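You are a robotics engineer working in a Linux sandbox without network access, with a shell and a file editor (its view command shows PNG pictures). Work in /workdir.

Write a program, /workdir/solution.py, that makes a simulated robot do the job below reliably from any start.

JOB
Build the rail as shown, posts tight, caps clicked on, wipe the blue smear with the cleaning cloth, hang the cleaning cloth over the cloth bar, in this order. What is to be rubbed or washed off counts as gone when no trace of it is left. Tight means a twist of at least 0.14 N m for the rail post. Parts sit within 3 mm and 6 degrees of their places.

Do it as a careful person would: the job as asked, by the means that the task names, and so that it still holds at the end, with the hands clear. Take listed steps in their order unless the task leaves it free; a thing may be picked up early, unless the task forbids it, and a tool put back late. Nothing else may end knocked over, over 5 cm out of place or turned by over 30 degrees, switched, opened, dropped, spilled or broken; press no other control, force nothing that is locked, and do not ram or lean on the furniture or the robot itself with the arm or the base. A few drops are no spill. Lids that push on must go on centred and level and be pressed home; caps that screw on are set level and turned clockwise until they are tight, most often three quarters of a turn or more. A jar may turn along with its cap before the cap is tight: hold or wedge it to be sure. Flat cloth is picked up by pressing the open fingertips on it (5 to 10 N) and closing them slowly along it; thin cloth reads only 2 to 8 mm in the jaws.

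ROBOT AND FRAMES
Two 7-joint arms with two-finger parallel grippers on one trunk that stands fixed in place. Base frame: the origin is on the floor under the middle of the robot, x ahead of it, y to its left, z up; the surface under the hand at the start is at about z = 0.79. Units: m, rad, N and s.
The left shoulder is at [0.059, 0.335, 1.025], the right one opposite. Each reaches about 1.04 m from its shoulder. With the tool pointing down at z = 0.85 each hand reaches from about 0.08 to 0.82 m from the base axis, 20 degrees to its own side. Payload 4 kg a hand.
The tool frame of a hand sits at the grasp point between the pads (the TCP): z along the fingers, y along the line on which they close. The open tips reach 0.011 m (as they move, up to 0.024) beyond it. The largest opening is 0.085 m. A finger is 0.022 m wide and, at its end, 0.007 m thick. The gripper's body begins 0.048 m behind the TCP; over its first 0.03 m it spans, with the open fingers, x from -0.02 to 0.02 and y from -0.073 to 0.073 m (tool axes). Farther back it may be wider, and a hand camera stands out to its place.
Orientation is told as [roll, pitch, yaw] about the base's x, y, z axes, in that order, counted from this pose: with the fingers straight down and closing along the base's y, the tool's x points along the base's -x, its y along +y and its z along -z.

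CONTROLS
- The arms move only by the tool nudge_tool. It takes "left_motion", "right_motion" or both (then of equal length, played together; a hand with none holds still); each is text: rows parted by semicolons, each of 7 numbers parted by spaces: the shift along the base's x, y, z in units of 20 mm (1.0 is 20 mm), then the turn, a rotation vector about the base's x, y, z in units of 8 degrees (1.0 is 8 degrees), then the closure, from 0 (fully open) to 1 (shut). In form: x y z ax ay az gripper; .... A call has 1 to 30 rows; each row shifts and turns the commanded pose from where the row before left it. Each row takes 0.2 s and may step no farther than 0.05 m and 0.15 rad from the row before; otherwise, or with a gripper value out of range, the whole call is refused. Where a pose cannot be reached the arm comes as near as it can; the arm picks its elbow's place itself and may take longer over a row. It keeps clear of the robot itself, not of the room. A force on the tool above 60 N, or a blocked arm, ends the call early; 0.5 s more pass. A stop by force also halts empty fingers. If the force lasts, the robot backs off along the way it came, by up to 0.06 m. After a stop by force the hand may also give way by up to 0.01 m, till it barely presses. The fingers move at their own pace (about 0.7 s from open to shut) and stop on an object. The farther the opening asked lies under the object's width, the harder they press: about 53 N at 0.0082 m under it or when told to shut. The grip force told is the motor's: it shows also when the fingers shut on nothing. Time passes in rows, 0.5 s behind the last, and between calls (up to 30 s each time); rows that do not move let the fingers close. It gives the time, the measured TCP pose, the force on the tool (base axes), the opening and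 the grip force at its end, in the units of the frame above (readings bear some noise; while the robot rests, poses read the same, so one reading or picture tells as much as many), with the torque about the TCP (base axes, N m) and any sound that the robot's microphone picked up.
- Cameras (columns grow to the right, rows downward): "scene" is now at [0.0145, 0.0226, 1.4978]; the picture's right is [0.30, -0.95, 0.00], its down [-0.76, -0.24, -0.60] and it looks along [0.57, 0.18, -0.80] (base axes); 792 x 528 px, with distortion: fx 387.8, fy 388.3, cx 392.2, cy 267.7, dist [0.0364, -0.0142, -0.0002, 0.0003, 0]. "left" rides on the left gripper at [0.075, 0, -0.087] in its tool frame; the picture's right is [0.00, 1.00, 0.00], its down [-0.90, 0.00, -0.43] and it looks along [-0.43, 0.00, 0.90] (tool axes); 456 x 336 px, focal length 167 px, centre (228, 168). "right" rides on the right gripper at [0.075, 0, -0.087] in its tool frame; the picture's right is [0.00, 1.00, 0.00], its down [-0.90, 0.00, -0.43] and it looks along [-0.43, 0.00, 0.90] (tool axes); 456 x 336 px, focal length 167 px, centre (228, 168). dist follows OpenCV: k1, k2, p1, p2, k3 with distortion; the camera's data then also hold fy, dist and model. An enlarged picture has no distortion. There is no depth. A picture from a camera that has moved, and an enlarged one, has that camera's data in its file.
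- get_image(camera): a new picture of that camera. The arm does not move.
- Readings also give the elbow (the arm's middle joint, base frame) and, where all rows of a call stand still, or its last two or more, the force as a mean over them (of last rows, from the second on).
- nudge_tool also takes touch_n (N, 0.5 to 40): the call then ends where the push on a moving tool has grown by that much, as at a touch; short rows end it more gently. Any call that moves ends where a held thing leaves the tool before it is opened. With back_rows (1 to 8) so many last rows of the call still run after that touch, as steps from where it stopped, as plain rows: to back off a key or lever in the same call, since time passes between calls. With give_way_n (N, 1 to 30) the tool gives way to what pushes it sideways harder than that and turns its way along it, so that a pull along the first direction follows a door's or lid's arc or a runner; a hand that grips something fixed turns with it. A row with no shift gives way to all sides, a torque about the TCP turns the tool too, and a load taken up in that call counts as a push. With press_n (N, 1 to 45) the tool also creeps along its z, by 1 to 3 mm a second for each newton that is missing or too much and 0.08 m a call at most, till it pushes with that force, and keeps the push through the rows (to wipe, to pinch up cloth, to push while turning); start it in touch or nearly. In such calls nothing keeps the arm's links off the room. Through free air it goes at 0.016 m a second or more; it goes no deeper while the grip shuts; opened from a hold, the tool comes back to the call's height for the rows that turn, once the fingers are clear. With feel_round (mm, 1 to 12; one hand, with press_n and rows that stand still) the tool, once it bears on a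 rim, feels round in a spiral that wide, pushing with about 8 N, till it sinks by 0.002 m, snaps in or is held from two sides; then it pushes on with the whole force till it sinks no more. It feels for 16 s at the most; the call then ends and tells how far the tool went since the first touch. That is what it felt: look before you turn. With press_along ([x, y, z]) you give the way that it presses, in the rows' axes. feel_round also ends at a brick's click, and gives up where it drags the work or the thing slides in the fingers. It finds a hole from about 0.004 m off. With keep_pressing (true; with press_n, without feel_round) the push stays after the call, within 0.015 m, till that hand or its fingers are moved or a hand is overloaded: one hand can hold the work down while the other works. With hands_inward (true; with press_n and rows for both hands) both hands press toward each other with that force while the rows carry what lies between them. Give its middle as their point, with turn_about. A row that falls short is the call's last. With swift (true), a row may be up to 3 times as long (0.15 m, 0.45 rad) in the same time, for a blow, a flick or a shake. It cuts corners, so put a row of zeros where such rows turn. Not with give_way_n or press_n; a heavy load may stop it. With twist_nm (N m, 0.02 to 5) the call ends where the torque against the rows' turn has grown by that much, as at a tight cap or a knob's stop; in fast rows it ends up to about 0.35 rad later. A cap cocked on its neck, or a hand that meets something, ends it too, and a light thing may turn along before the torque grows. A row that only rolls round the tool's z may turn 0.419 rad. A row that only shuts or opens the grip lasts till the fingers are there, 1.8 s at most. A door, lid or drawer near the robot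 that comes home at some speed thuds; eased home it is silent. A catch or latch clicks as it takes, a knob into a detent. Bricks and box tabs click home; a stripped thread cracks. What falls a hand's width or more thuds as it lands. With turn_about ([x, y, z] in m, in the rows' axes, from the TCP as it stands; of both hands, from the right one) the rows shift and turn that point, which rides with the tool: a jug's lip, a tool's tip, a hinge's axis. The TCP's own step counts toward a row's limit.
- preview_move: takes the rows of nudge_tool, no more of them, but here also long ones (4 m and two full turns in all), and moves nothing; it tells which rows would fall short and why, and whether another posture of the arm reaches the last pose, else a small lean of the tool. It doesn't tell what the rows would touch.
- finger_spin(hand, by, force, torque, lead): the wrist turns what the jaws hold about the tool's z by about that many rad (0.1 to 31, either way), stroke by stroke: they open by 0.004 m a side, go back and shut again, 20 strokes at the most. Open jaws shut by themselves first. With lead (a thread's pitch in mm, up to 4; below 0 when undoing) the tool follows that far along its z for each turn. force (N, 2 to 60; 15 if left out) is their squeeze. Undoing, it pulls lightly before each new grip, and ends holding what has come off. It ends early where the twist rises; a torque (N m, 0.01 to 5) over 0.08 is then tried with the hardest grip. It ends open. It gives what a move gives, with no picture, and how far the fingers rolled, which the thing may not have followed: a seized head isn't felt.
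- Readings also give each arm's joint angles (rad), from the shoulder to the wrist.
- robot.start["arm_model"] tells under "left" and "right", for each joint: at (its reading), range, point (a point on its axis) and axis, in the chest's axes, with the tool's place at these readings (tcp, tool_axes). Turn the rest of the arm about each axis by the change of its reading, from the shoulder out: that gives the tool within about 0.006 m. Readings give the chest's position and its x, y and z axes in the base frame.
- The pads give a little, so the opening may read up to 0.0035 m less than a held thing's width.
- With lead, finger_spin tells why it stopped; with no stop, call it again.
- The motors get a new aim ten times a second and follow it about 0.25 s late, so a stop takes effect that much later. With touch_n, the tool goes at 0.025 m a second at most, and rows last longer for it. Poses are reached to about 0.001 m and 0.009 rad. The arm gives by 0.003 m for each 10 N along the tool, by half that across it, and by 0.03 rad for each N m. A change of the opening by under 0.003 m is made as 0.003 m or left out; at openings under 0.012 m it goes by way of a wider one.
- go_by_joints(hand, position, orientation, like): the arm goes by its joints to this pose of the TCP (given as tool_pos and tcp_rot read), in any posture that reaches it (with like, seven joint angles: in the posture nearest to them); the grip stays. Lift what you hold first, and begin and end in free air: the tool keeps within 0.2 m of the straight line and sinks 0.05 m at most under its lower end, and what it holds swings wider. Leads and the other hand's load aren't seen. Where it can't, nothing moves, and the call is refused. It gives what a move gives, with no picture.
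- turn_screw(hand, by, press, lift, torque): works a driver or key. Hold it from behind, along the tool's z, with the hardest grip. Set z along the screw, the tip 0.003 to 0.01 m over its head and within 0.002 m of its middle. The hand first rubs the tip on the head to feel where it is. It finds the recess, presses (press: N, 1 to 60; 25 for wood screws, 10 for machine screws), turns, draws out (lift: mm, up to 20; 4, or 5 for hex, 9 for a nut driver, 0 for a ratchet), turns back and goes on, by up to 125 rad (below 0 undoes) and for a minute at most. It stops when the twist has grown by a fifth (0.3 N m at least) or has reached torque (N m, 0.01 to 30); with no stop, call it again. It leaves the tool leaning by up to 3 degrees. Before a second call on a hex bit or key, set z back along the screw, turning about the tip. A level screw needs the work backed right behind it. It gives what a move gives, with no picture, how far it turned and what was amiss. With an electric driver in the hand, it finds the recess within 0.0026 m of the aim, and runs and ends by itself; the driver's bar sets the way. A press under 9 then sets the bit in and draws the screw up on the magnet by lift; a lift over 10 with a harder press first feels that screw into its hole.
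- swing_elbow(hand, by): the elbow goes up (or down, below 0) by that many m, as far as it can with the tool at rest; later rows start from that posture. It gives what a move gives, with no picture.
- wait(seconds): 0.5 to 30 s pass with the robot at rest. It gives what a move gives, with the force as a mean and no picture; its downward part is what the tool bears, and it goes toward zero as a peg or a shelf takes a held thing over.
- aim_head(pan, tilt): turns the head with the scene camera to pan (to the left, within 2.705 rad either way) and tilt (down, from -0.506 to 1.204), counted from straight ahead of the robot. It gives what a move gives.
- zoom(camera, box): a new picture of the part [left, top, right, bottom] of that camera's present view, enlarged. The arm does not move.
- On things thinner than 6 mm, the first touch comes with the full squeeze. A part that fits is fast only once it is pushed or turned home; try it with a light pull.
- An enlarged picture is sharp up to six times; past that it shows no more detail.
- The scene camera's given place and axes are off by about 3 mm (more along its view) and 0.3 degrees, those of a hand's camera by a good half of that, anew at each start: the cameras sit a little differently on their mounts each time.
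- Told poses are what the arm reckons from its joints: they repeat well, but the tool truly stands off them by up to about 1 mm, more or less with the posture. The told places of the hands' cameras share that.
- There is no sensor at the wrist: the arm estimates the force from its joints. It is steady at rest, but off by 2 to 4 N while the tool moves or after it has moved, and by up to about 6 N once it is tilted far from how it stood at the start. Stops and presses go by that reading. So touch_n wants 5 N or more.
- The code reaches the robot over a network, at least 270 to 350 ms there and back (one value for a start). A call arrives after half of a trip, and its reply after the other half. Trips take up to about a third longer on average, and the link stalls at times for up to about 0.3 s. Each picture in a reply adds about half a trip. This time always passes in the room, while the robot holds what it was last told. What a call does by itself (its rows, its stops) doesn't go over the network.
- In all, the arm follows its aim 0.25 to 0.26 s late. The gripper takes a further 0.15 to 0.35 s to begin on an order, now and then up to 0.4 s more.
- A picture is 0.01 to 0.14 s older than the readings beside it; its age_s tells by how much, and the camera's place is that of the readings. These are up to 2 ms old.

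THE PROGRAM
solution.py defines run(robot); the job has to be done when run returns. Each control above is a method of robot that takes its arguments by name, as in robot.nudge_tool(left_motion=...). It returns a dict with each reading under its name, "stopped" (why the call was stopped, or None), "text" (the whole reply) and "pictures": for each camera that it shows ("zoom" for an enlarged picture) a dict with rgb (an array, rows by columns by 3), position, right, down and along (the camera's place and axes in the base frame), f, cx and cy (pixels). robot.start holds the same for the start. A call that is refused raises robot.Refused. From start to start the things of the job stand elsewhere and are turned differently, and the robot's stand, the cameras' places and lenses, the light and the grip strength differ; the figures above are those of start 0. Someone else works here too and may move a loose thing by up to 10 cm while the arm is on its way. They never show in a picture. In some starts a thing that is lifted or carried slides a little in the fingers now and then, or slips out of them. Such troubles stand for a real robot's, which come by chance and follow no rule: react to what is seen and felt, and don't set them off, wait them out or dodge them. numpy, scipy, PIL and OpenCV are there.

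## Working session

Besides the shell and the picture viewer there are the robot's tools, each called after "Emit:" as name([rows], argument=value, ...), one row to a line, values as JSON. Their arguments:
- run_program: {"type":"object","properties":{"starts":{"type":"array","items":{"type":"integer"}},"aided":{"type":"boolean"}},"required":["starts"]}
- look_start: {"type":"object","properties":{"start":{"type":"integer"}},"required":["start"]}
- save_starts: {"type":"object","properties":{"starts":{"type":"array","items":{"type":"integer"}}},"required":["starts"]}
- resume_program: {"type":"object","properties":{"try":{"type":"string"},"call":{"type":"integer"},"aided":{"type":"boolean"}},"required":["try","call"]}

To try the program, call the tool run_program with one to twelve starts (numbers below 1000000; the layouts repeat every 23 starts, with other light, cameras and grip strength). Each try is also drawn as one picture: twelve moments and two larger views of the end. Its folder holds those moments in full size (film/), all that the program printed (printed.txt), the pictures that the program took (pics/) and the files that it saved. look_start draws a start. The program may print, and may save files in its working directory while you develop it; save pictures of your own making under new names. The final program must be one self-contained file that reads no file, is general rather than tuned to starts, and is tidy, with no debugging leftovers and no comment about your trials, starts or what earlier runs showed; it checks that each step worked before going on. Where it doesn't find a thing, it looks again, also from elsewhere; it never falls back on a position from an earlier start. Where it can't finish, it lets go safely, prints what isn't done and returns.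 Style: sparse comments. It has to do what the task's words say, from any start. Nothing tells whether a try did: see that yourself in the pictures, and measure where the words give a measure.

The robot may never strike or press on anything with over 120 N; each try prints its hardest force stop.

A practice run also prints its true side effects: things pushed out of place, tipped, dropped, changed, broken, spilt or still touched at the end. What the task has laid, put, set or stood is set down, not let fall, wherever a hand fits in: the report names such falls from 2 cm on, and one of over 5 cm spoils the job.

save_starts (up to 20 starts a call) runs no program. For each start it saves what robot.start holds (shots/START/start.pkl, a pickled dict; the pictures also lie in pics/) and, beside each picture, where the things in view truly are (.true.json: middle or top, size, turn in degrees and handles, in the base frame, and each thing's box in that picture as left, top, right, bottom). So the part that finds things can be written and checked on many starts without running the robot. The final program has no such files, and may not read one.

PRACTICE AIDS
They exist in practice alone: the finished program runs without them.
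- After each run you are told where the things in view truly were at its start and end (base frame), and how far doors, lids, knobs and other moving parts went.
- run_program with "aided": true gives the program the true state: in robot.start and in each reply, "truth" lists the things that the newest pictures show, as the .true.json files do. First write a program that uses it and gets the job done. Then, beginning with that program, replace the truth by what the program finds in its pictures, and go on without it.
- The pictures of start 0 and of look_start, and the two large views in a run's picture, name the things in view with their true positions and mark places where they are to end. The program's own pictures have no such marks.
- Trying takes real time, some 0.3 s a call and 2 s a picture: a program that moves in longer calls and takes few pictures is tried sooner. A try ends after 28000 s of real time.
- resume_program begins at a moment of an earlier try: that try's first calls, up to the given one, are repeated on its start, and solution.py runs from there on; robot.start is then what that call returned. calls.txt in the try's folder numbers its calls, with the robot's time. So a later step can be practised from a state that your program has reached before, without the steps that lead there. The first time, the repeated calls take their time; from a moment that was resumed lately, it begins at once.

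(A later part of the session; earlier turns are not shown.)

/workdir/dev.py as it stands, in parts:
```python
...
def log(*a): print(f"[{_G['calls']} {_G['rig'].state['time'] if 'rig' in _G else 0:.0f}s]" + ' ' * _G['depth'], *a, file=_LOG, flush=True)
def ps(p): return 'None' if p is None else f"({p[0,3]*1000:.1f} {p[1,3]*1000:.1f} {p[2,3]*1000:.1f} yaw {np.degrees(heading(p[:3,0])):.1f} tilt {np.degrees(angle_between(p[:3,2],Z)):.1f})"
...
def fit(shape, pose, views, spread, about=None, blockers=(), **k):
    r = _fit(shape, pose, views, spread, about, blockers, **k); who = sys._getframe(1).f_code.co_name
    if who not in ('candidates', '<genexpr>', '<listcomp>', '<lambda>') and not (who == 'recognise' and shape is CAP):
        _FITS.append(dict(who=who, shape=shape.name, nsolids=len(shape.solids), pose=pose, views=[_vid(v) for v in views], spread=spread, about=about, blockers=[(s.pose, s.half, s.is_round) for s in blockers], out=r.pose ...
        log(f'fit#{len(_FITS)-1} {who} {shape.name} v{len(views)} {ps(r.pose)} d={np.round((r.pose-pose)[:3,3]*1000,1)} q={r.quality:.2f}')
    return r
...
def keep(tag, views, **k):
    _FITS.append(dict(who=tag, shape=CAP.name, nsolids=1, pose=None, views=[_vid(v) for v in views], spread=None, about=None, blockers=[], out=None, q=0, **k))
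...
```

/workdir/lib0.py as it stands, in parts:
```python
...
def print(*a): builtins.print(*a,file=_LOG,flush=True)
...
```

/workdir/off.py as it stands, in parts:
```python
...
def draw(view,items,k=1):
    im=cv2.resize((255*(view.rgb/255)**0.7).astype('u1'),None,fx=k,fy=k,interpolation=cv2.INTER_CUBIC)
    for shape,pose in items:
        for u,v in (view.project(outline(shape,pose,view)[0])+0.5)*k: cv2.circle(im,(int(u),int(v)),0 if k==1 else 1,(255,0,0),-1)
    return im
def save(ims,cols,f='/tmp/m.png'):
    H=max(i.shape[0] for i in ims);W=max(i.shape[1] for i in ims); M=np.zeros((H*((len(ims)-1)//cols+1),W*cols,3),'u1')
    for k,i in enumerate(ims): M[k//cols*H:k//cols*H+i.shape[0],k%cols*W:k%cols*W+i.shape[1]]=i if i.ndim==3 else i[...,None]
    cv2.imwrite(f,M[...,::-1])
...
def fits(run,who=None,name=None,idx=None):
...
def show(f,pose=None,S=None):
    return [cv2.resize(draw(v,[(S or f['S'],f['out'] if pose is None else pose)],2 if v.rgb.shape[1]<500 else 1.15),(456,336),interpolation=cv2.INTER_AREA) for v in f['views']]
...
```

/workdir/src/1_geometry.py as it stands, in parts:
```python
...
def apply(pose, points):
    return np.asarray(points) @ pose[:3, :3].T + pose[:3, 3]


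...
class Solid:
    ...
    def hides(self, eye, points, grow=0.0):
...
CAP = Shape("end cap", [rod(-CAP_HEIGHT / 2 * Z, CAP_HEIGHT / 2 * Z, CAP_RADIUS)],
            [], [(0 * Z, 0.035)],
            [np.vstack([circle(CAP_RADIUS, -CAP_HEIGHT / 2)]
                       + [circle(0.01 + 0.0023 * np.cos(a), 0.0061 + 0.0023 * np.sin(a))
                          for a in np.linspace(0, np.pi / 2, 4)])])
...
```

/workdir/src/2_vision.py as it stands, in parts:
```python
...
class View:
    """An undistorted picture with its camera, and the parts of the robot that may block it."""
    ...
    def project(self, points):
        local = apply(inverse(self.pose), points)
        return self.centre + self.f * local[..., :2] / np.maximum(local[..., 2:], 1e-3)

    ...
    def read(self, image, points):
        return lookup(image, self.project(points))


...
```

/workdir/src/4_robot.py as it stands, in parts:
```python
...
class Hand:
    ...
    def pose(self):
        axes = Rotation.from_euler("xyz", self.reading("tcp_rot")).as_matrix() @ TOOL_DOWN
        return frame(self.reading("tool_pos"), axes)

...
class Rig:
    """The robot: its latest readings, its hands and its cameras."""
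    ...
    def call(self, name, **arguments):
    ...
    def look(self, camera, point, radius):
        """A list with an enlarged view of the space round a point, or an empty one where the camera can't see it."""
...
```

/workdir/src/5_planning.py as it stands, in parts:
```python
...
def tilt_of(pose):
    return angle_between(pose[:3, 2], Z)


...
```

View /workdir/runs/022_start19/film.png

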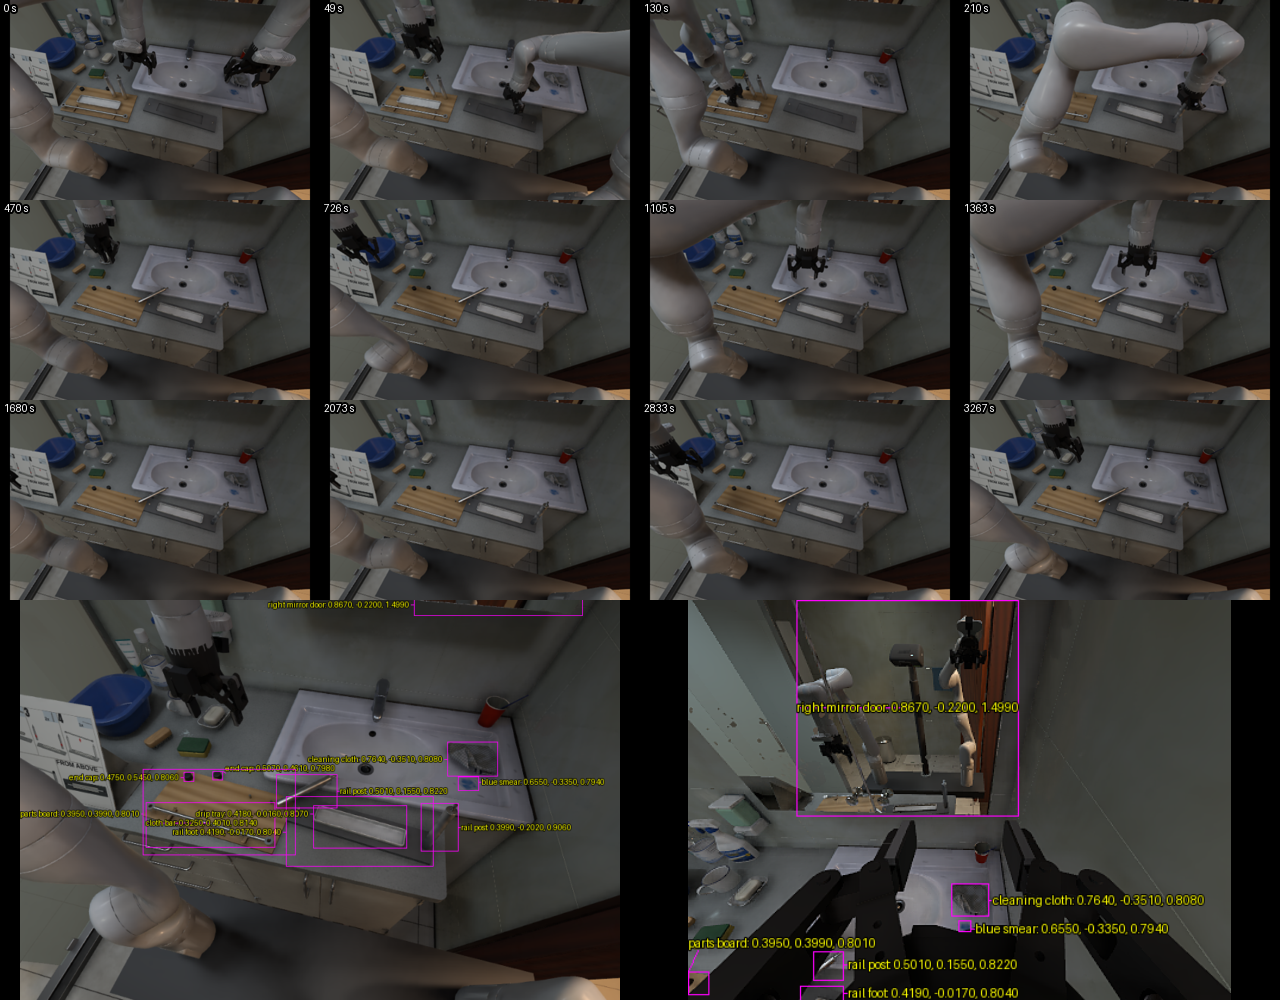

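```bash
cd /workdir && n=$(grep -n SETBACK runs/022_start40/log.txt | head -1 | cut -d: -f1); ./lg 022_start40 $((n-40)) $((n+4)) 150; grep "measure_hold end cap\|SETBACK\|put_down\|pick end\|snap\|let_go" runs/022_start40/log.txt | sed -n '9,70p' | cut -c1-150
```

```text
[310 640s]   fit#53 recognise end cap v3 (556.8 500.0 806.3 yaw -0.3 tilt 1.4) q=0.74
[310 640s]   -> True
[310 640s] pick end cap
[310 640s]  plan_grip left end cap w0.0246 (556.8 500.0 806.3 yaw -58.7 tilt 0.0)
[310 640s]   -> (553.3 499.1 824.1 yaw 15.0 tilt 168.5)
[311 645s]  ~ nudge l (488.2 539.9 1089.6 yaw 25.5 tilt 179.9) w0.0403 g0.0 
[312 647s]  ~ nudge l (543.3 496.8 872.8 yaw 14.9 tilt 168.7) w0.0403 g0.0  (x1)
[313 647s]  fit#54 pick end cap v1 (557.3 500.0 806.4 yaw -58.7 tilt 0.0) d=[0.4 0.  0. ] q=0.74
[314 651s]  ~ nudge l (554.3 498.9 823.7 yaw 15.0 tilt 168.7) w0.0403 g0.0 {'touch_n': 9.0}
[322 661s]  ~ nudge l (553.7 498.8 859.3 yaw 15.0 tilt 168.7) w0.0244 g50.0  (x8)
[322 661s] insert end cap (543.4 -126.5 1024.3 yaw -51.6 tilt 168.7)
[323 668s]  ~ nudge l (551.0 -99.1 1046.9 yaw -48.6 tilt 168.8) w0.0244 g49.4 
[324 670s]  ~ nudge l (541.9 -126.8 1054.2 yaw -51.5 tilt 168.5) w0.0244 g49.8  (x1)
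[326 670s]  fit#55 measured rail foot v2 (512.9 54.3 790.0 yaw -80.2 tilt 0.0) d=[-1.4  0.5  0. ] q=0.56
[327 670s]  fit#56 measure_hold end cap v2 (545.7 -131.0 1033.0 yaw -125.1 tilt 4.1) d=[ 1.3 -1.1 -3.3] q=0.55
[328 673s]  ~ nudge l (540.8 -122.8 1041.6 yaw -51.5 tilt 164.6) w0.0244 g49.4 
[330 673s]  fit#57 measured rail foot v2 (512.8 54.2 790.0 yaw -80.2 tilt 0.0) d=[-0.1 -0.1 -0. ] q=0.56
[331 673s]  fit#58 measure_hold end cap v2 (545.4 -128.7 1019.7 yaw -125.2 tilt 1.4) d=[-0.  -0.5 -1.1] q=0.75
[332 676s]  ~ nudge l (539.0 -123.3 1042.0 yaw -51.5 tilt 163.2) w0.0244 g49.6 
[336 680s]  ~ nudge l (539.4 -122.4 1042.6 yaw -51.5 tilt 163.2) w0.0244 g49.9  (x4)
[337 684s]  ~ nudge l (540.1 -124.0 1033.1 yaw -51.6 tilt 162.4) w0.0244 g49.7 {'touch_n': 6.0}
[337 684s]  ! stopped in row 16 (left hand): the force on the tool changed by as much as was asked
[339 684s]  fit#59 measured rail foot v2 (513.0 54.0 790.0 yaw -80.3 tilt 0.0) d=[ 0.2 -0.2 -0. ] q=0.56
[340 684s]  fit#60 measure_hold end cap v2 (545.7 -130.8 1012.5 yaw -125.3 tilt 3.5) d=[ 0.4 -0.4  0.9] q=0.79
[340 684s]  SETBACK the end cap did not slide onto its seat
[340 684s] recover
[341 687s]  ~ nudge l (538.9 -123.2 1062.6 yaw -51.5 tilt 163.1) w0.0244 g49.8 
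[341 687s] insert end cap (539.7 -123.5 1027.5 yaw -51.6 tilt 165.9)
[342 688s]  ~ nudge l (540.1 -122.8 1059.0 yaw -51.5 tilt 165.8) w0.0244 g49.4 
[340 684s]  fit#60 measure_hold end cap v2 (545.7 -130.8 1012.5 yaw -125.3 tilt 3.5) d=[ 0.4 -0.4  0.9] q=0.79
[340 684s]  SETBACK the end cap did not slide onto its seat
[345 688s]  fit#62 measure_hold end cap v2 (544.4 -127.9 1036.9 yaw -125.2 tilt 3.3) d=[-0.5  0.8 -1. ] q=0.71
[349 691s]  fit#64 measure_hold end cap v2 (544.9 -128.9 1020.6 yaw -125.1 tilt 0.5) d=[ 0.1 -0.1  0.1] q=0.72
[357 701s]  fit#66 measure_hold end cap v2 (545.7 -130.8 1012.1 yaw -125.2 tilt 2.7) d=[ 0.5 -0.5  0.7] q=0.76
[357 701s]  SETBACK the end cap did not slide onto its seat
[362 705s]  fit#68 measure_hold end cap v2 (543.4 -129.4 1036.9 yaw -125.2 tilt 3.3) d=[-0.4  0.4 -0.8] q=0.68
[366 708s]  fit#70 measure_hold end cap v2 (545.0 -128.6 1020.0 yaw -125.2 tilt 0.6) d=[-0.1 -0.1  0.1] q=0.71
[377 720s]  fit#72 measure_hold end cap v2 (544.5 -128.9 1017.8 yaw -125.2 tilt 0.5) d=[-0.   0.5  0.1] q=0.71
[377 720s]  SETBACK the end cap did not slide onto its seat
[382 725s]  fit#74 measure_hold end cap v2 (544.5 -129.6 1036.6 yaw -125.2 tilt 0.6) d=[ 0.  -0.2 -0.6] q=0.70
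[386 728s]  fit#76 measure_hold end cap v2 (544.2 -128.7 1020.3 yaw -125.2 tilt 0.6) d=[-0.2  0.1  0.2] q=0.74
[392 734s]  fit#78 measure_hold end cap v2 (544.3 -129.9 1016.4 yaw -125.1 tilt 1.0) d=[ 0.2 -0.  -0.1] q=0.76
[392 734s]  SETBACK the end cap did not slide onto its seat
[397 739s]  fit#80 measure_hold end cap v2 (544.4 -128.9 1036.7 yaw -125.1 tilt 0.9) d=[-0.2  0.1 -0.7] q=0.70
[401 742s]  fit#82 measure_hold end cap v2 (544.2 -129.2 1020.1 yaw -125.3 tilt 0.1) d=[-0.3 -0.2 -0. ] q=0.74
[410 753s]  fit#84 measure_hold end cap v2 (545.4 -130.7 1011.5 yaw -125.2 tilt 3.5) d=[ 0.7 -0.3  0.9] q=0.76
[410 753s]  SETBACK the end cap did not slide onto its seat
[411 756s] put_down
[414 769s]  let_go
[421 779s] pick end cap
[423 787s]  fit#86 pick end cap v1 (481.4 466.9 806.6 yaw 69.8 tilt 0.0) d=[ 0.5 -0.1  0. ] q=0.85
[432 803s]  SETBACK stopped in row 12 (left hand): the held thing left the tool; the commanded pose is now the measured one
[445 819s] pick end cap
[448 847s]  fit#89 pick end cap v1 (700.6 441.9 799.7 yaw 20.8 tilt 179.5) d=[-0.9 -0.5 -0.1] q=0.87
[453 856s] put_down
[455 865s]  let_go
[462 876s] pick end cap
[464 884s]  fit#91 pick end cap v1 (471.2 482.9 810.9 yaw 120.0 tilt 85.3) d=[-0.8 -0.5 -0. ] q=0.88
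[467 891s] put_down
[470 901s]  let_go
[477 912s] pick end cap
[479 919s]  fit#93 pick end cap v1 (474.2 484.5 807.8 yaw -47.3 tilt 0.0) d=[ 1.4  1.5 -0. ] q=0.25
[479 919s]  SETBACK the end cap is not where it was
[496 943s] pick end cap
[499 952s]  fit#97 pick end cap v1 (498.0 396.4 806.4 yaw -41.9 tilt 0.0) d=[0.3 0.1 0. ] q=0.78
[510 970s]  fit#99 measure_hold end cap v2 (544.9 -128.6 1036.3 yaw -155.1 tilt 0.4) d=[ 0.   0.3 -1.2] q=0.80
[514 973s]  fit#101 measure_hold end cap v2 (544.6 -128.7 1020.5 yaw -155.0 tilt 1.1) d=[-0.  -0.1 -0.2] q=0.84
[521 984s]  fit#103 measure_hold end cap v2 (544.9 -129.9 1006.3 yaw -154.9 tilt 1.9) d=[ 0.   0.1 -0.1] q=0.69
[521 984s]  let_go
[536 1012s]  ! heard: snap
[550 1030s] pick end cap
[552 1035s]  fit#111 pick end cap v1 (556.4 610.2 806.5 yaw 152.1 tilt 0.0) d=[ 0.4 -0.   0. ] q=0.82
[560 1050s]  fit#113 measure_hold end cap v2 (478.8 237.7 1038.3 yaw 115.0 tilt 3.2) d=[-3.7  0.4  1.3] q=0.28
[560 1050s]  fit#114 measure_hold end cap v2 (474.8 238.2 1032.5 yaw 114.9 tilt 3.0) d=[-7.7  0.9 -4.4] q=0.35
[560 1050s]  SETBACK the end cap is not seen well in the hand
[564 1052s]  fit#116 measure_hold end cap v2 (479.6 237.3 1039.8 yaw 114.4 tilt 2.5) d=[-3.3  0.3  1.5] q=0.29
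[564 1052s]  fit#117 measure_hold end cap v2 (476.0 237.8 1034.2 yaw 114.4 tilt 4.6) d=[-6.9  0.8 -4. ] q=0.36
[564 1052s]  SETBACK the end cap is not seen well in the hand
[568 1055s]  fit#119 measure_hold end cap v2 (480.1 237.6 1038.4 yaw 114.9 tilt 3.5) d=[-4.1  0.4  1.3] q=0.28
[568 1055s]  fit#120 measure_hold end cap v2 (473.4 238.5 1029.4 yaw 115.0 tilt 2.5) d=[-10.8   1.4  -7.7] q=0.32
[568 1055s]  SETBACK the end cap is not seen well in the hand
[572 1058s]  fit#122 measure_hold end cap v2 (481.4 237.1 1038.5 yaw 115.0 tilt 1.7) d=[-1.9  0.2  1.4] q=0.33
[572 1058s]  fit#123 measure_hold end cap v2 (483.0 236.9 1046.1 yaw 114.8 tilt 7.2) d=[-0.2  0.   9. ] q=0.34
[572 1058s]  SETBACK the end cap is not seen well in the hand
[576 1060s]  fit#125 measure_hold end cap v2 (481.5 238.5 1039.5 yaw 114.5 tilt 0.9) d=[-1.1  0.2  1.5] q=0.34
[576 1060s]  fit#126 measure_hold end cap v2 (485.4 237.9 1044.5 yaw 114.5 tilt 2.9) d=[ 2.8 -0.4  6.5] q=0.32
[576 1060s]  SETBACK the end cap is not seen well in the hand
[576 1060s] put_down
[578 1070s]  let_go
[595 1092s] pick end cap
[597 1101s]  fit#130 pick end cap v1 (494.5 485.3 810.1 yaw 132.2 tilt 85.0) d=[ 1.3 -1.   0.1] q=0.89
```

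```bash
cd /workdir && python3 - <<'EOF'
exec(open('/workdir/off.py').read())
ims=[]
for f in fits('022_start40',idx=[56,58,60,72,113,114]): ims+=[cv2.resize(i,(380,280)) for i in show(f)]
save(ims,4)
EOF
grep -n "touch_n': 6" runs/022_start40/log.txt | sed 's/ q\[[^]]*\]//' | cut -c1-170; sed -n '/^\[336 /p' runs/022_start40/log.txt | cut -c1-170; ./lg 022_start40 $(grep -n "fit#111" runs/022_start40/log.txt | cut -d: -f1) $(grep -n "fit#113" runs/022_start40/log.txt | cut -d: -f1)
```

```text
87:[114 159s]  ~ nudge l (513.9 53.1 827.5 yaw -80.0 tilt 179.7) F[-1.2 -0.7  1.4] w0.0540 g27.4 e[0.32 0.21 1.33] {'touch_n': 6.0}
131:[160 213s]  ~ nudge l (541.2 -125.9 981.8 yaw -51.8 tilt 157.3) F[0.6 0.8 1.5] w0.0248 g49.4 e[0.26 0.19 1.36] {'touch_n': 6.0}
206:[231 422s]  ~ nudge l (484.4 236.8 986.3 yaw -6.7 tilt 179.6) F[-1.4 -0.5  0.8] w0.0248 g49.8 e[0.2  0.29 1.42] {'touch_n': 6.0}
276:[296 624s]  ~ nudge l (514.4 52.5 1003.6 yaw -80.3 tilt 179.6) F[-1.5 -0.3  3.4] w0.0115 g49.7 e[0.32 0.3  1.35] {'touch_n': 6.0}
277:[297 626s]  ~ nudge l (514.3 52.5 1003.5 yaw -80.3 tilt 179.6) F[-1.5 -0.5  0.2] w0.0115 g49.9 e[0.32 0.3  1.35] {'touch_n': 6.0}
326:[337 684s]  ~ nudge l (540.1 -124.0 1033.1 yaw -51.6 tilt 162.4) F[-1.2 -3.2  1.9] w0.0244 g49.7 e[0.31 0.21 1.34] {'touch_n': 6.0}
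350:[354 701s]  ~ nudge l (540.1 -124.1 1033.0 yaw -51.5 tilt 162.8) F[-0.1 -1.7  0.9] w0.0244 g49.2 e[0.31 0.21 1.34] {'touch_n': 6.0}
377:[374 720s]  ~ nudge l (539.2 -122.8 1039.3 yaw -51.6 tilt 162.2) F[ 0.4 -3.   2.9] w0.0244 g49.9 e[0.31 0.21 1.34] {'touch_n': 6.0}
399:[389 734s]  ~ nudge l (539.0 -123.8 1038.3 yaw -51.5 tilt 162.5) F[ 1.2 -0.3  0.7] w0.0244 g49.8 e[0.31 0.21 1.34] {'touch_n': 6.0}
424:[407 753s]  ~ nudge l (540.1 -124.4 1033.2 yaw -51.6 tilt 163.0) F[0.4 0.  1.9] w0.0244 g49.6 e[0.31 0.21 1.34] {'touch_n': 6.0}
436:[414 769s]  ~ nudge l (479.3 470.2 833.6 yaw -59.7 tilt 168.4) F[-0.9 -0.7  0.5] w0.0244 g49.6 e[0.22 0.55 1.35] {'touch_n': 6.0}
493:[455 865s]  ~ nudge l (479.4 469.3 825.1 yaw 119.9 tilt 125.7) F[-2.8 -4.2  3.4] w0.0231 g50.4 e[0.4  0.19 1.24] {'touch_n': 6.0}
516:[470 901s]  ~ nudge l (479.3 469.7 820.8 yaw 120.1 tilt 125.7) F[-2.4 -5.1  5.7] w0.0248 g49.9 e[0.4  0.22 1.24] {'touch_n': 6.0}
576:[518 984s]  ~ nudge l (542.8 -128.3 1025.9 yaw -38.3 tilt 169.6) F[-0.9 -2.1  1.1] w0.0244 g49.8 e[0.32 0.16 1.31] {'touch_n': 6.0}
598:[535 1009s]  ~ nudge r (545.2 -129.4 1038.8 yaw 22.7 tilt 179.8) F[0.1 0.6 2.6] w0.0000 g40.0 e[ 0.26 -0.25  1.39] {'touch_n': 6.0}
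664:[578 1070s]  ~ nudge l (479.9 469.4 822.7 yaw 30.2 tilt 179.8) F[-1.8 -1.4  1.8] w0.0225 g40.2 e[0.28 0.42 1.37] {'touch_n': 6.0}
696:[605 1121s]  ~ nudge l (480.0 469.8 820.8 yaw 120.1 tilt 125.4) F[-3.1 -4.7  6.2] w0.0248 g49.4 e[0.41 0.24 1.24] {'touch_n': 6.0}
727:[628 1161s]  ~ nudge l (483.5 237.0 1026.5 yaw -19.7 tilt 179.6) F[-1.4 -1.4  1.6] w0.0248 g49.5 e[0.2  0.35 1.42] {'touch_n': 6.0}
746:[642 1176s]  ~ nudge l (483.4 237.6 1038.5 yaw -12.6 tilt 179.8) F[-2.4 -0.7  1.9] w0.0000 g40.6 e[0.2  0.34 1.42] {'touch_n': 6.0}
777:[664 1218s]  ~ nudge r (893.3 -225.4 827.8 yaw 0.2 tilt 151.2) F[1.9 0.3 4.7] w0.0500 g1.0 e[ 0.44 -0.26  1.18] {'touch_n': 6.0}
[336 680s]  ~ nudge l (539.4 -122.4 1042.6 yaw -51.5 tilt 163.2) F[-1.1 -0.5  1.5] w0.0244 g49.9 q[ 0.5  0.7 -0.6  1.   0.4  1.3 -0.1] e[0.31 0.21 1.34] 
[552 1035s]  fit#111 pick end cap v1 (556.4 610.2 806.5 yaw 152.1 tilt 0.0) d=[ 0.4 -0.   0. ] q=0.82
[553 1039s]  ~ nudge l (556.5 609.9 825.0 yaw 30.0 tilt 179.7) w0.0407 g0.1 {'touch_n': 9.0}
[556 1044s]  ~ nudge l (556.2 609.8 859.9 yaw 30.0 tilt 179.7) w0.0244 g50.5  (x3)
[556 1044s] insert end cap (482.0 236.7 1025.4 yaw -7.3 tilt 179.8)
[557 1050s]  ~ nudge l (482.4 237.4 1056.0 yaw -7.1 tilt 179.8) w0.0229 g39.8 
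[559 1050s]  fit#112 measured rail foot v2 (514.8 53.9 790.0 yaw -80.2 tilt 0.0) d=[1.1 0.5 0. ] q=0.63
[560 1050s]  fit#113 measure_hold end cap v2 (478.8 237.7 1038.3 yaw 115.0 tilt 3.2) d=[-3.7  0.4  1.3] q=0.28
```

View /tmp/m.png

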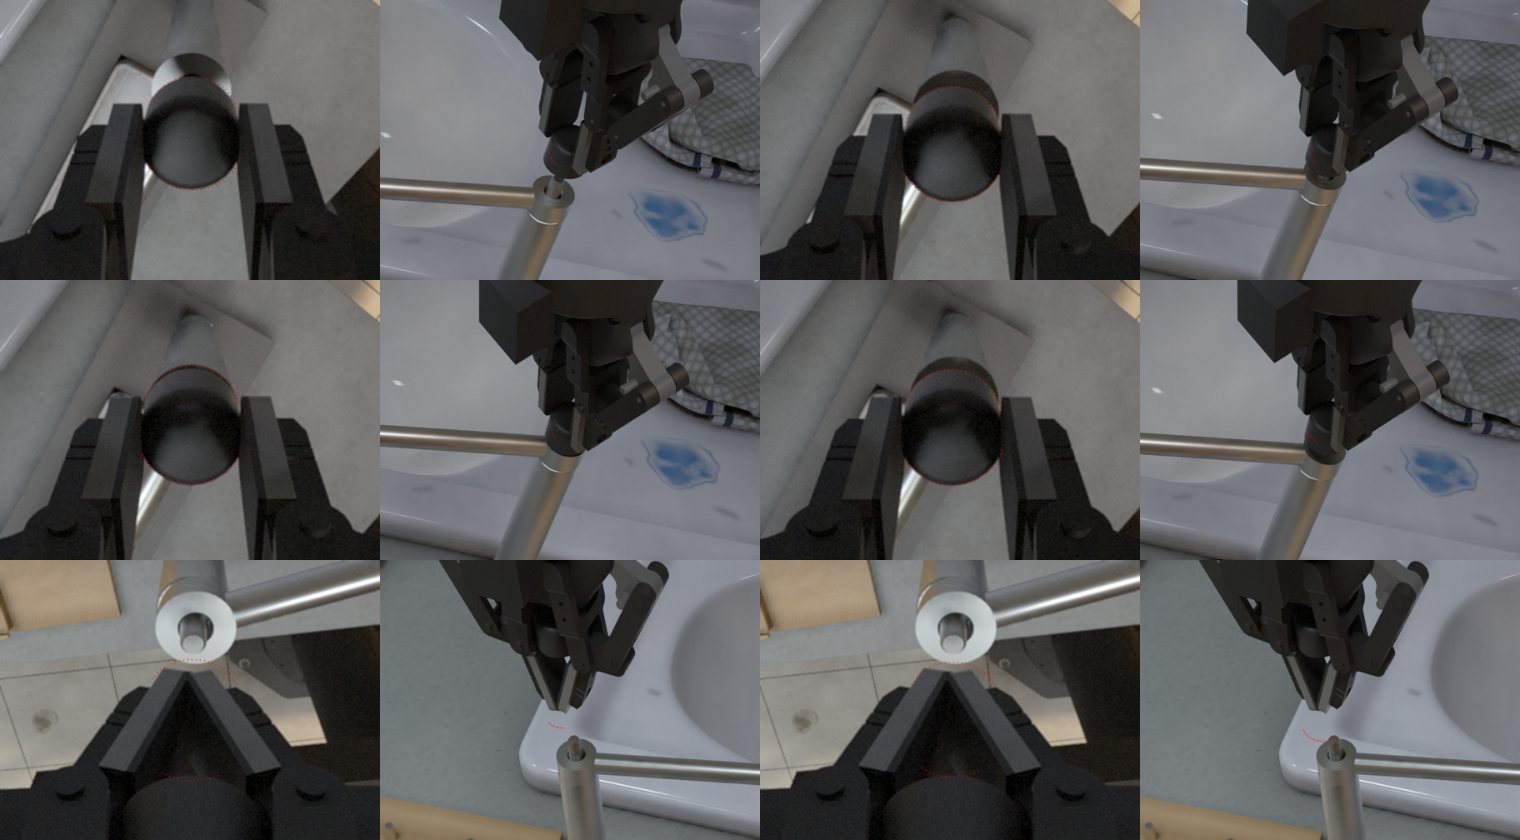

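```bash
cd /workdir && sed -n '335,339p;373,375p' runs/022_start40/calls.txt | cut -c1-120; cat > d_feel.py <<'EOF'
def dev_run(robot):
    rig=Rig(robot); h=rig.hands['left']; log(ps(h.pose))
    h.closure=1.0
    def pics(): keep('x',rig.look('scene',apply(h.pose,0.02*Z),0.03)+rig.look('left',apply(h.pose,0.02*Z),0.03))
    pics()
    r=rig.call('nudge_tool',left_motion='0 0 0 0 0 0 1',press_n=10,feel_round=4,press_along=[0,0,-1]); log(r['stopped'])
    pics()
EOF
./mk dev.py d_feel.py
```

```text
335 678.6 s nudge_tool
336 679.6 s nudge_tool
337 683.6 s nudge_tool
338 684.0 s zoom
339 684.4 s zoom
373 717.7 s nudge_tool
374 720.2 s nudge_tool
375 720.6 s zoom
1816 solution.py
```

Emit:
resume_program(try="022_start40", call=374)

```text
start 40: the program ran to its end; ended at 727 s after 8 calls; force stops 0; side effects: cr cap1 is still touched; picture: runs/023_start40/film.png
truly, at the start (base frame, m): rail foot middle [0.513, 0.053, 0.804], turned -80.0 degrees; cloth bar middle [0.419, 0.508, 0.814], turned -88.0 degrees; drip tray middle [0.483, 0.509, 0.807], turned -88.0 degrees; rail post middle [0.549, 0.441, 0.899], turned -88.0 degrees; end cap middle [0.556, 0.609, 0.806], turned -68.0 degrees; rail post middle [0.551, 0.371, 0.899], turned -88.0 degrees; end cap middle [0.557, 0.499, 0.806], turned 62.0 degrees; cleaning cloth middle [0.864, -0.301, 0.808], its own corners [[0.897, -0.313, 0.801], [0.884, -0.337, 0.812], [0.821, -0.325, 0.81], [0.814, -0.312, 0.798]], 15% lying open; blue smear middle [0.755, -0.285, 0.794], turned -90.0 degrees; parts board middle [0.489, 0.51, 0.801], turned -88.0 degrees
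truly, at the end (base frame, m): rail foot middle [0.514, 0.053, 0.804], turned -81.0 degrees; cloth bar middle [0.514, 0.053, 0.99], turned 100.0 degrees; drip tray middle [0.514, 0.053, 0.807], turned 100.0 degrees; rail post middle [0.483, 0.237, 0.906], turned -106.0 degrees; rail post middle [0.544, -0.13, 0.906], turned -139.0 degrees; end cap middle [0.544, -0.129, 1.007], turned -6.0 degrees; cleaning cloth middle [0.864, -0.301, 0.808], its own corners [[0.897, -0.313, 0.801], [0.884, -0.337, 0.812], [0.821, -0.325, 0.81], [0.814, -0.312, 0.798]], 15% lying open; blue smear middle [0.755, -0.285, 0.794], turned -90.0 degrees
truly, parts that move: top drawer slides from 0 (shut) to 420 (open) mm: 0 at the start, 0 to 0 on the way, 0 at the end; middle drawer slides from 0 (shut) to 420 (open) mm: 0 at the start, 0 to 0 on the way, 0 at the end; flip plug turns from 0 (shut) to 90 (open) degrees: 90 at the start, 90 to 90 on the way, 90 at the end; right cupboard door turns from 0 (shut) to 100 (open) degrees: 0 at the start, 0 to 0 on the way, 0 at the end
```

```bash
cd /workdir && cut -c1-200 runs/023_start40/log.txt; sed -n '/^\[37[0-4] /p' runs/022_start40/log.txt | cut -c1-140; python3 - <<'EOF'
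exec(open('/workdir/off.py').read())
ims=[]
for f in fits('023_start40'): ims+=[cv2.resize(draw(v,[]),(600,400)) for v in f['views']]
save(ims,2)
EOF
```

```text
[3 720s] (539.4 -122.5 1039.3 yaw -51.6 tilt 162.2)
[6 726s] ~ nudge l (540.1 -123.8 1033.2 yaw -51.5 tilt 162.5) F[ 0.5 -1.8  3.1] w0.0244 g49.9 q[ 0.5  0.7 -0.6  1.   0.4  1.2 -0.1] e[0.31 0.21 1.34] {'press_n': 10, 'feel_round': 4, 'press_along': [0
[6 726s] ! the left tool went since the first touch: [0.0009, -0.0013, -0.0059]
[6 726s] ! stopped in row 1 (left hand): it sank and bears again, or is held from two sides; the commanded pose is now the measured one
[6 726s] stopped in row 1 (left hand): it sank and bears again, or is held from two sides; the commanded pose is now the measured one
[8 726s] FINISHED
[370 714s]  ~ nudge l (539.5 -122.3 1041.6 yaw -51.6 tilt 162.4) F[-0.8 -0.8  0.5] w0.0244 g49.6 q[ 0.5  0.7 -0.6  1.   0.4  1.2 -0.1] e[0.3
[371 716s]  ~ nudge l (540.2 -120.7 1043.1 yaw -51.6 tilt 162.4) F[-0.8 -0.8  0.4] w0.0244 g49.9 q[ 0.5  0.7 -0.6  1.   0.4  1.2 -0.1] e[0.3
[372 717s]  ~ nudge l (539.5 -122.2 1041.7 yaw -51.6 tilt 162.4) F[-0.6 -0.7 -0.1] w0.0244 g50.1 q[ 0.5  0.7 -0.6  1.   0.4  1.2 -0.1] e[0.3
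[373 718s]  ~ nudge l (539.5 -122.1 1042.0 yaw -51.6 tilt 162.4) F[-0.7 -0.6  0. ] w0.0244 g49.4 q[ 0.5  0.7 -0.6  1.   0.4  1.2 -0.1] e[0.3
[374 720s]  ~ nudge l (539.2 -122.8 1039.3 yaw -51.6 tilt 162.2) F[ 0.4 -3.   2.9] w0.0244 g49.9 q[ 0.5  0.7 -0.6  1.   0.4  1.2 -0.1] e[0.3
[374 720s]  ! stopped in row 8 (left hand): the force on the tool changed by as much as was asked; the commanded pose now lies on the row's 
```

View /tmp/m.png

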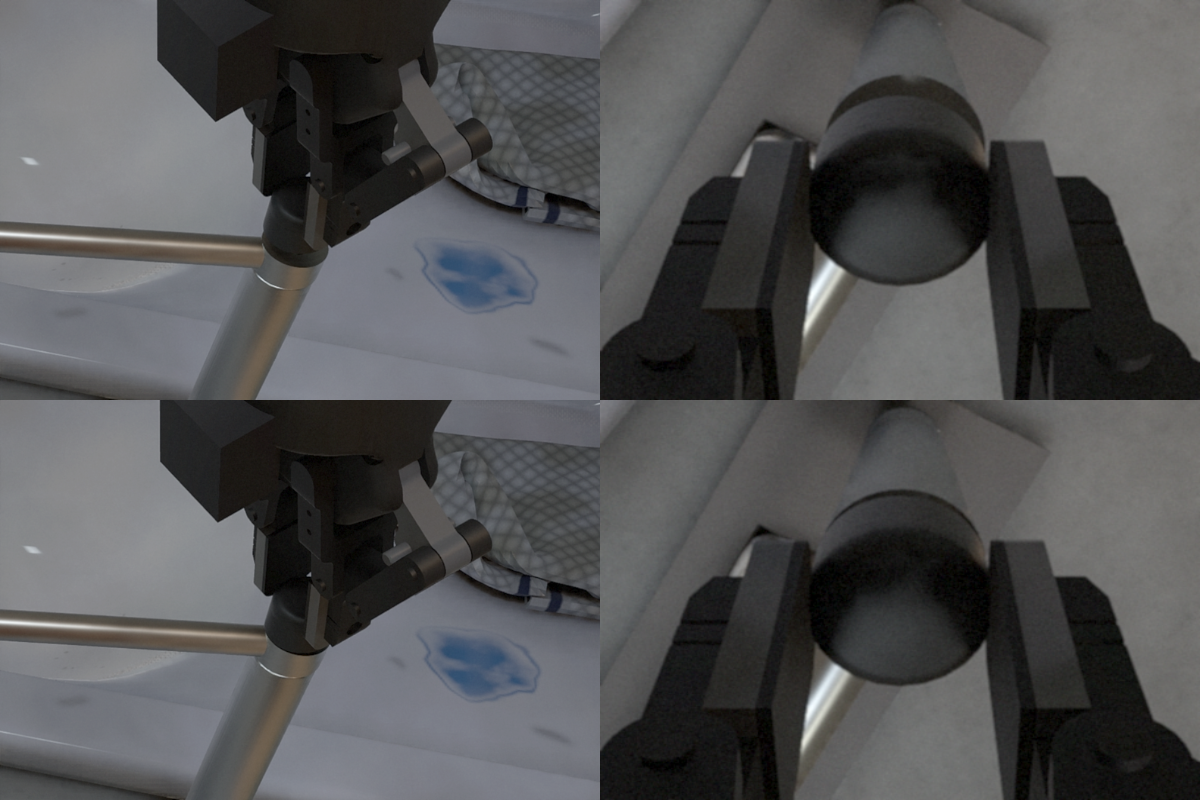

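```bash
cd /workdir && for s in 15 16; do grep "pick drip\|recognise drip" runs/022_start$s/log.txt | grep fit | cut -c1-130; done; cat > /tmp/c.py <<'EOF'
exec(open('/workdir/off.py').read())
def mk(d):
    def shows(self, points, blockers=()):
        uv, eye = self.project(points), self.eye
        seen = ((uv > 2) & (uv < np.array(self.rgb.shape[1::-1]) - 3)).all(-1)
        for solids, doubt in ((self.blockers, d), (blockers, 0.0)):
            for solid in solids:
                seen[seen] = ~solid.hides(eye, points[seen], doubt * np.linalg.norm(solid.pose[:3, 3] - eye))
        return seen
    View.shows=shows
ims=[]
for run in ('022_start40','022_start6','022_start20','022_start16'):
  for f in fits(run,who=['measure_hold'],name=['end cap']):
    if 112<f['i']<127 or 64<f['i']<99 and run=='022_start40': continue
    out=f"{run[4:]} {f['i']} in {np.round(f['pose'][:3,3]*1000,1)}"
    for d,sp in ((0.008,f['spread']),(0.002,f['spread']),(0.002,(0.004,0.0005,0.005,0.02,0.08,0.02))):
        mk(d); r=fit(CAP,f['pose'],f['views'],sp,f['about'],f['blockers']); out+=f" | {np.round((r.pose-f['pose'])[:3,3]*1000,1)} t{np.degrees(tilt_of(r.pose)):.1f} q{r.quality:.2f}"
    print(out)
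    if f['i'] in (56,58,60,72) and run=='022_start40': ims+=show(f,r.pose)
save(ims,3)
EOF
python3 /tmp/c.py
```

```text
[78 114s]   fit#11 recognise drip tray v6 (338.0 457.3 797.4 yaw -88.6 tilt 0.6) q=0.57
[84 121s]  fit#12 pick drip tray v4 (329.8 457.8 797.3 yaw -88.6 tilt 0.6) d=[-8.2  0.6 -0.1] q=0.08
[94 135s]   fit#13 recognise drip tray v6 (329.2 460.6 797.0 yaw -88.7 tilt 0.6) q=0.04
[107 149s]   fit#15 recognise drip tray v6 (327.4 538.1 797.4 yaw -88.6 tilt 0.6) q=0.57
[113 157s]  fit#16 pick drip tray v4 (327.7 538.0 797.4 yaw -88.6 tilt 0.6) d=[ 0.3 -0.1 -0. ] q=0.57
[78 114s]   fit#11 recognise drip tray v6 (474.7 457.4 797.0 yaw -88.5 tilt 0.6) q=0.57
[84 121s]  fit#12 pick drip tray v4 (477.3 458.0 797.0 yaw -88.7 tilt 0.6) d=[ 2.6  0.5 -0.1] q=0.06
[94 135s]   fit#13 recognise drip tray v6 (486.8 485.4 797.5 yaw -88.5 tilt 0.6) q=0.54
[100 141s]  fit#14 pick drip tray v4 (486.5 485.7 797.4 yaw -88.5 tilt 0.6) d=[-0.3  0.3 -0.1] q=0.56
start40 56 in [ 544.4 -129.9 1036.3] | [ 1.3 -1.1 -3.3] t4.1 q0.55 | [ 0.5  0.4 -6.9] t0.5 q0.80 | [ 0.3  0.6 -7.6] t0.4 q0.82
start40 58 in [ 545.4 -128.2 1020.8] | [-0.  -0.5 -1.1] t1.4 q0.75 | [-0.7  0.5 -4.2] t2.2 q0.74 | [-0.9  0.7 -4.8] t3.4 q0.77
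start40 60 in [ 545.3 -130.5 1011.5] | [ 0.4 -0.4  0.9] t3.5 q0.79 | [ 0.4 -0.4  0.9] t3.5 q0.63 | [ 0.6 -0.6  1.9] t2.3 q0.62
start40 62 in [ 544.9 -128.7 1037.9] | [-0.5  0.8 -1. ] t3.3 q0.71 | [-1.3  1.9 -4.2] t0.7 q0.80 | [-1.4  2.1 -4.7] t2.0 q0.83
start40 64 in [ 544.8 -128.9 1020.4] | [ 0.1 -0.1  0.1] t0.5 q0.72 | [-0.6  0.9 -3. ] t3.8 q0.70 | [-0.7  1.  -3.6] t4.9 q0.74
start40 99 in [ 544.8 -129.  1037.5] | [ 0.   0.3 -1.2] t0.4 q0.80 | [ 0.1  0.4 -1.2] t0.3 q0.77 | [ 0.1  0.5 -1.3] t0.3 q0.78
start40 101 in [ 544.7 -128.5 1020.8] | [-0.  -0.1 -0.2] t1.1 q0.84 | [-0.  -0.1 -0.2] t1.1 q0.80 | [-0.  -0.1 -0.3] t1.1 q0.80
start40 103 in [ 544.9 -130.  1006.4] | [ 0.   0.1 -0.1] t1.9 q0.69 | [ 0.1  0.3 -0.2] t1.9 q0.68 | [ 0.1  0.4 -0.2] t2.0 q0.68
start40 134 in [ 482.9  237.3 1036.8] | [-0.8  0.7 -1.5] t0.5 q0.88 | [-0.9  0.8 -1.5] t0.7 q0.82 | [-1.   0.8 -1.7] t0.9 q0.82
start40 136 in [ 484.1  237.  1020.2] | [-0.2 -0.1  0.5] t0.3 q0.88 | [-0.3 -0.1  0.4] t0.9 q0.84 | [-0.3 -0.1  0.5] t1.0 q0.84
start40 138 in [ 482.8  237.5 1006.7] | [ 0.8 -0.4  0. ] t0.6 q0.72 | [ 0.3 -0.1 -0.7] t1.1 q0.68 | [-0.1  0.  -1.3] t1.7 q0.66
start6 55 in [ 365.9 -303.6 1038.4] | [-0.3 -0.   0.1] t1.0 q0.93 | [-0.2 -0.3  0. ] t1.1 q0.89 | [-0.3 -0.2  0.1] t1.1 q0.89
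start6 57 in [ 366.3 -304.6 1019.8] | [-0.1 -0.   0.2] t0.4 q0.95 | [-0.1 -0.2  0.2] t0.4 q0.90 | [-0.1 -0.2  0.2] t0.4 q0.90
start6 59 in [ 366.8 -304.7 1006.5] | [-1.4  1.  -0.4] t3.4 q0.84 | [-1.4  1.  -0.4] t3.4 q0.78 | [-2.3  1.6  0.1] t2.8 q0.81
start6 71 in [ 503.1   41.1 1037.2] | [0.1 0.2 0.4] t0.3 q0.84 | [0.  0.3 0.3] t0.4 q0.78 | [0.1 0.3 0.3] t0.4 q0.79
start6 73 in [ 503.5   41.4 1020.2] | [-0.3  0.   0. ] t0.3 q0.84 | [-0.3  0.1  0. ] t0.4 q0.79 | [-0.3  0.1 -0. ] t0.3 q0.79
start6 75 in [ 503.8   41.2 1006.6] | [0.8 0.2 0.7] t0.7 q0.78 | [-0.  -0.  -0.5] t0.5 q0.65 | [-0.1 -0.  -0.6] t0.4 q0.65
start20 55 in [ 488.6 -259.1 1037.5] | [-0.   0.2 -2. ] t1.7 q0.69 | [-0.4  0.9 -2.5] t5.9 q0.79 | [-0.5  0.9 -2.8] t5.8 q0.80
start20 57 in [ 487.9 -260.2 1020.2] | [-0.5  0.5  0. ] t1.1 q0.77 | [-0.5  0.6 -0. ] t1.1 q0.78 | [-0.5  0.6 -0. ] t1.3 q0.78
start20 59 in [ 488.6 -260.7 1006.5] | [ 0.5 -0.4 -0.7] t0.9 q0.77 | [ 0.5 -0.5 -0.5] t0.7 q0.74 | [ 0.5 -0.4 -0.6] t0.8 q0.76
start20 67 in [ 467.3  109.  1037.5] | [-0.6  0.6  1.9] t0.8 q0.79 | [-0.5  0.7  2.1] t0.2 q0.69 | [-0.4  0.7  2.3] t0.3 q0.68
start20 69 in [ 466.1  111.3 1020. ] | [ 0.4 -0.2  0.7] t1.8 q0.68 | [ 0.5 -0.   0.7] t1.5 q0.65 | [ 0.6 -0.   0.8] t1.4 q0.65
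start20 71 in [ 467.   110.5 1006.4] | [-0.3  0.  -0.9] t1.6 q0.68 | [-0.3  0.2 -0.9] t1.0 q0.67 | [-0.4  0.2 -1. ] t1.2 q0.67
start16 56 in [ 456.4 -184.5 1036.1] | [0.2 0.3 0.7] t0.1 q0.88 | [0.2 0.4 0.7] t0.2 q0.83 | [0.3 0.4 0.8] t0.2 q0.83
start16 58 in [ 455.8 -183.2 1020.4] | [ 0.2 -0.4  0. ] t1.1 q0.89 | [ 0.2 -0.4  0. ] t1.1 q0.85 | [ 0.2 -0.4  0. ] t1.0 q0.85
start16 60 in [ 456.1 -183.8 1006.4] | [ 0.3 -0.3 -1.1] t1.4 q0.86 | [ 0.3 -0.3 -1.1] t1.3 q0.82 | [ 0.3 -0.2 -1.3] t1.4 q0.78
start16 70 in [ 543.1  178.2 1037.7] | [-0.3  0.2  0.1] t0.2 q0.92 | [-0.3  0.3  0.1] t0.3 q0.88 | [-0.3  0.3  0.1] t0.4 q0.89
start16 72 in [ 542.8  178.3 1019.4] | [0.4 0.  0.5] t0.6 q0.88 | [0.4 0.1 0.5] t0.6 q0.85 | [0.4 0.1 0.6] t0.5 q0.85
start16 74 in [ 543.6  178.5 1006.7] | [ 0.3 -0.1  0.1] t0.7 q0.80 | [-0.1  0.1 -0.5] t0.4 q0.68 | [-0.2  0.1 -0.6] t0.3 q0.74
```

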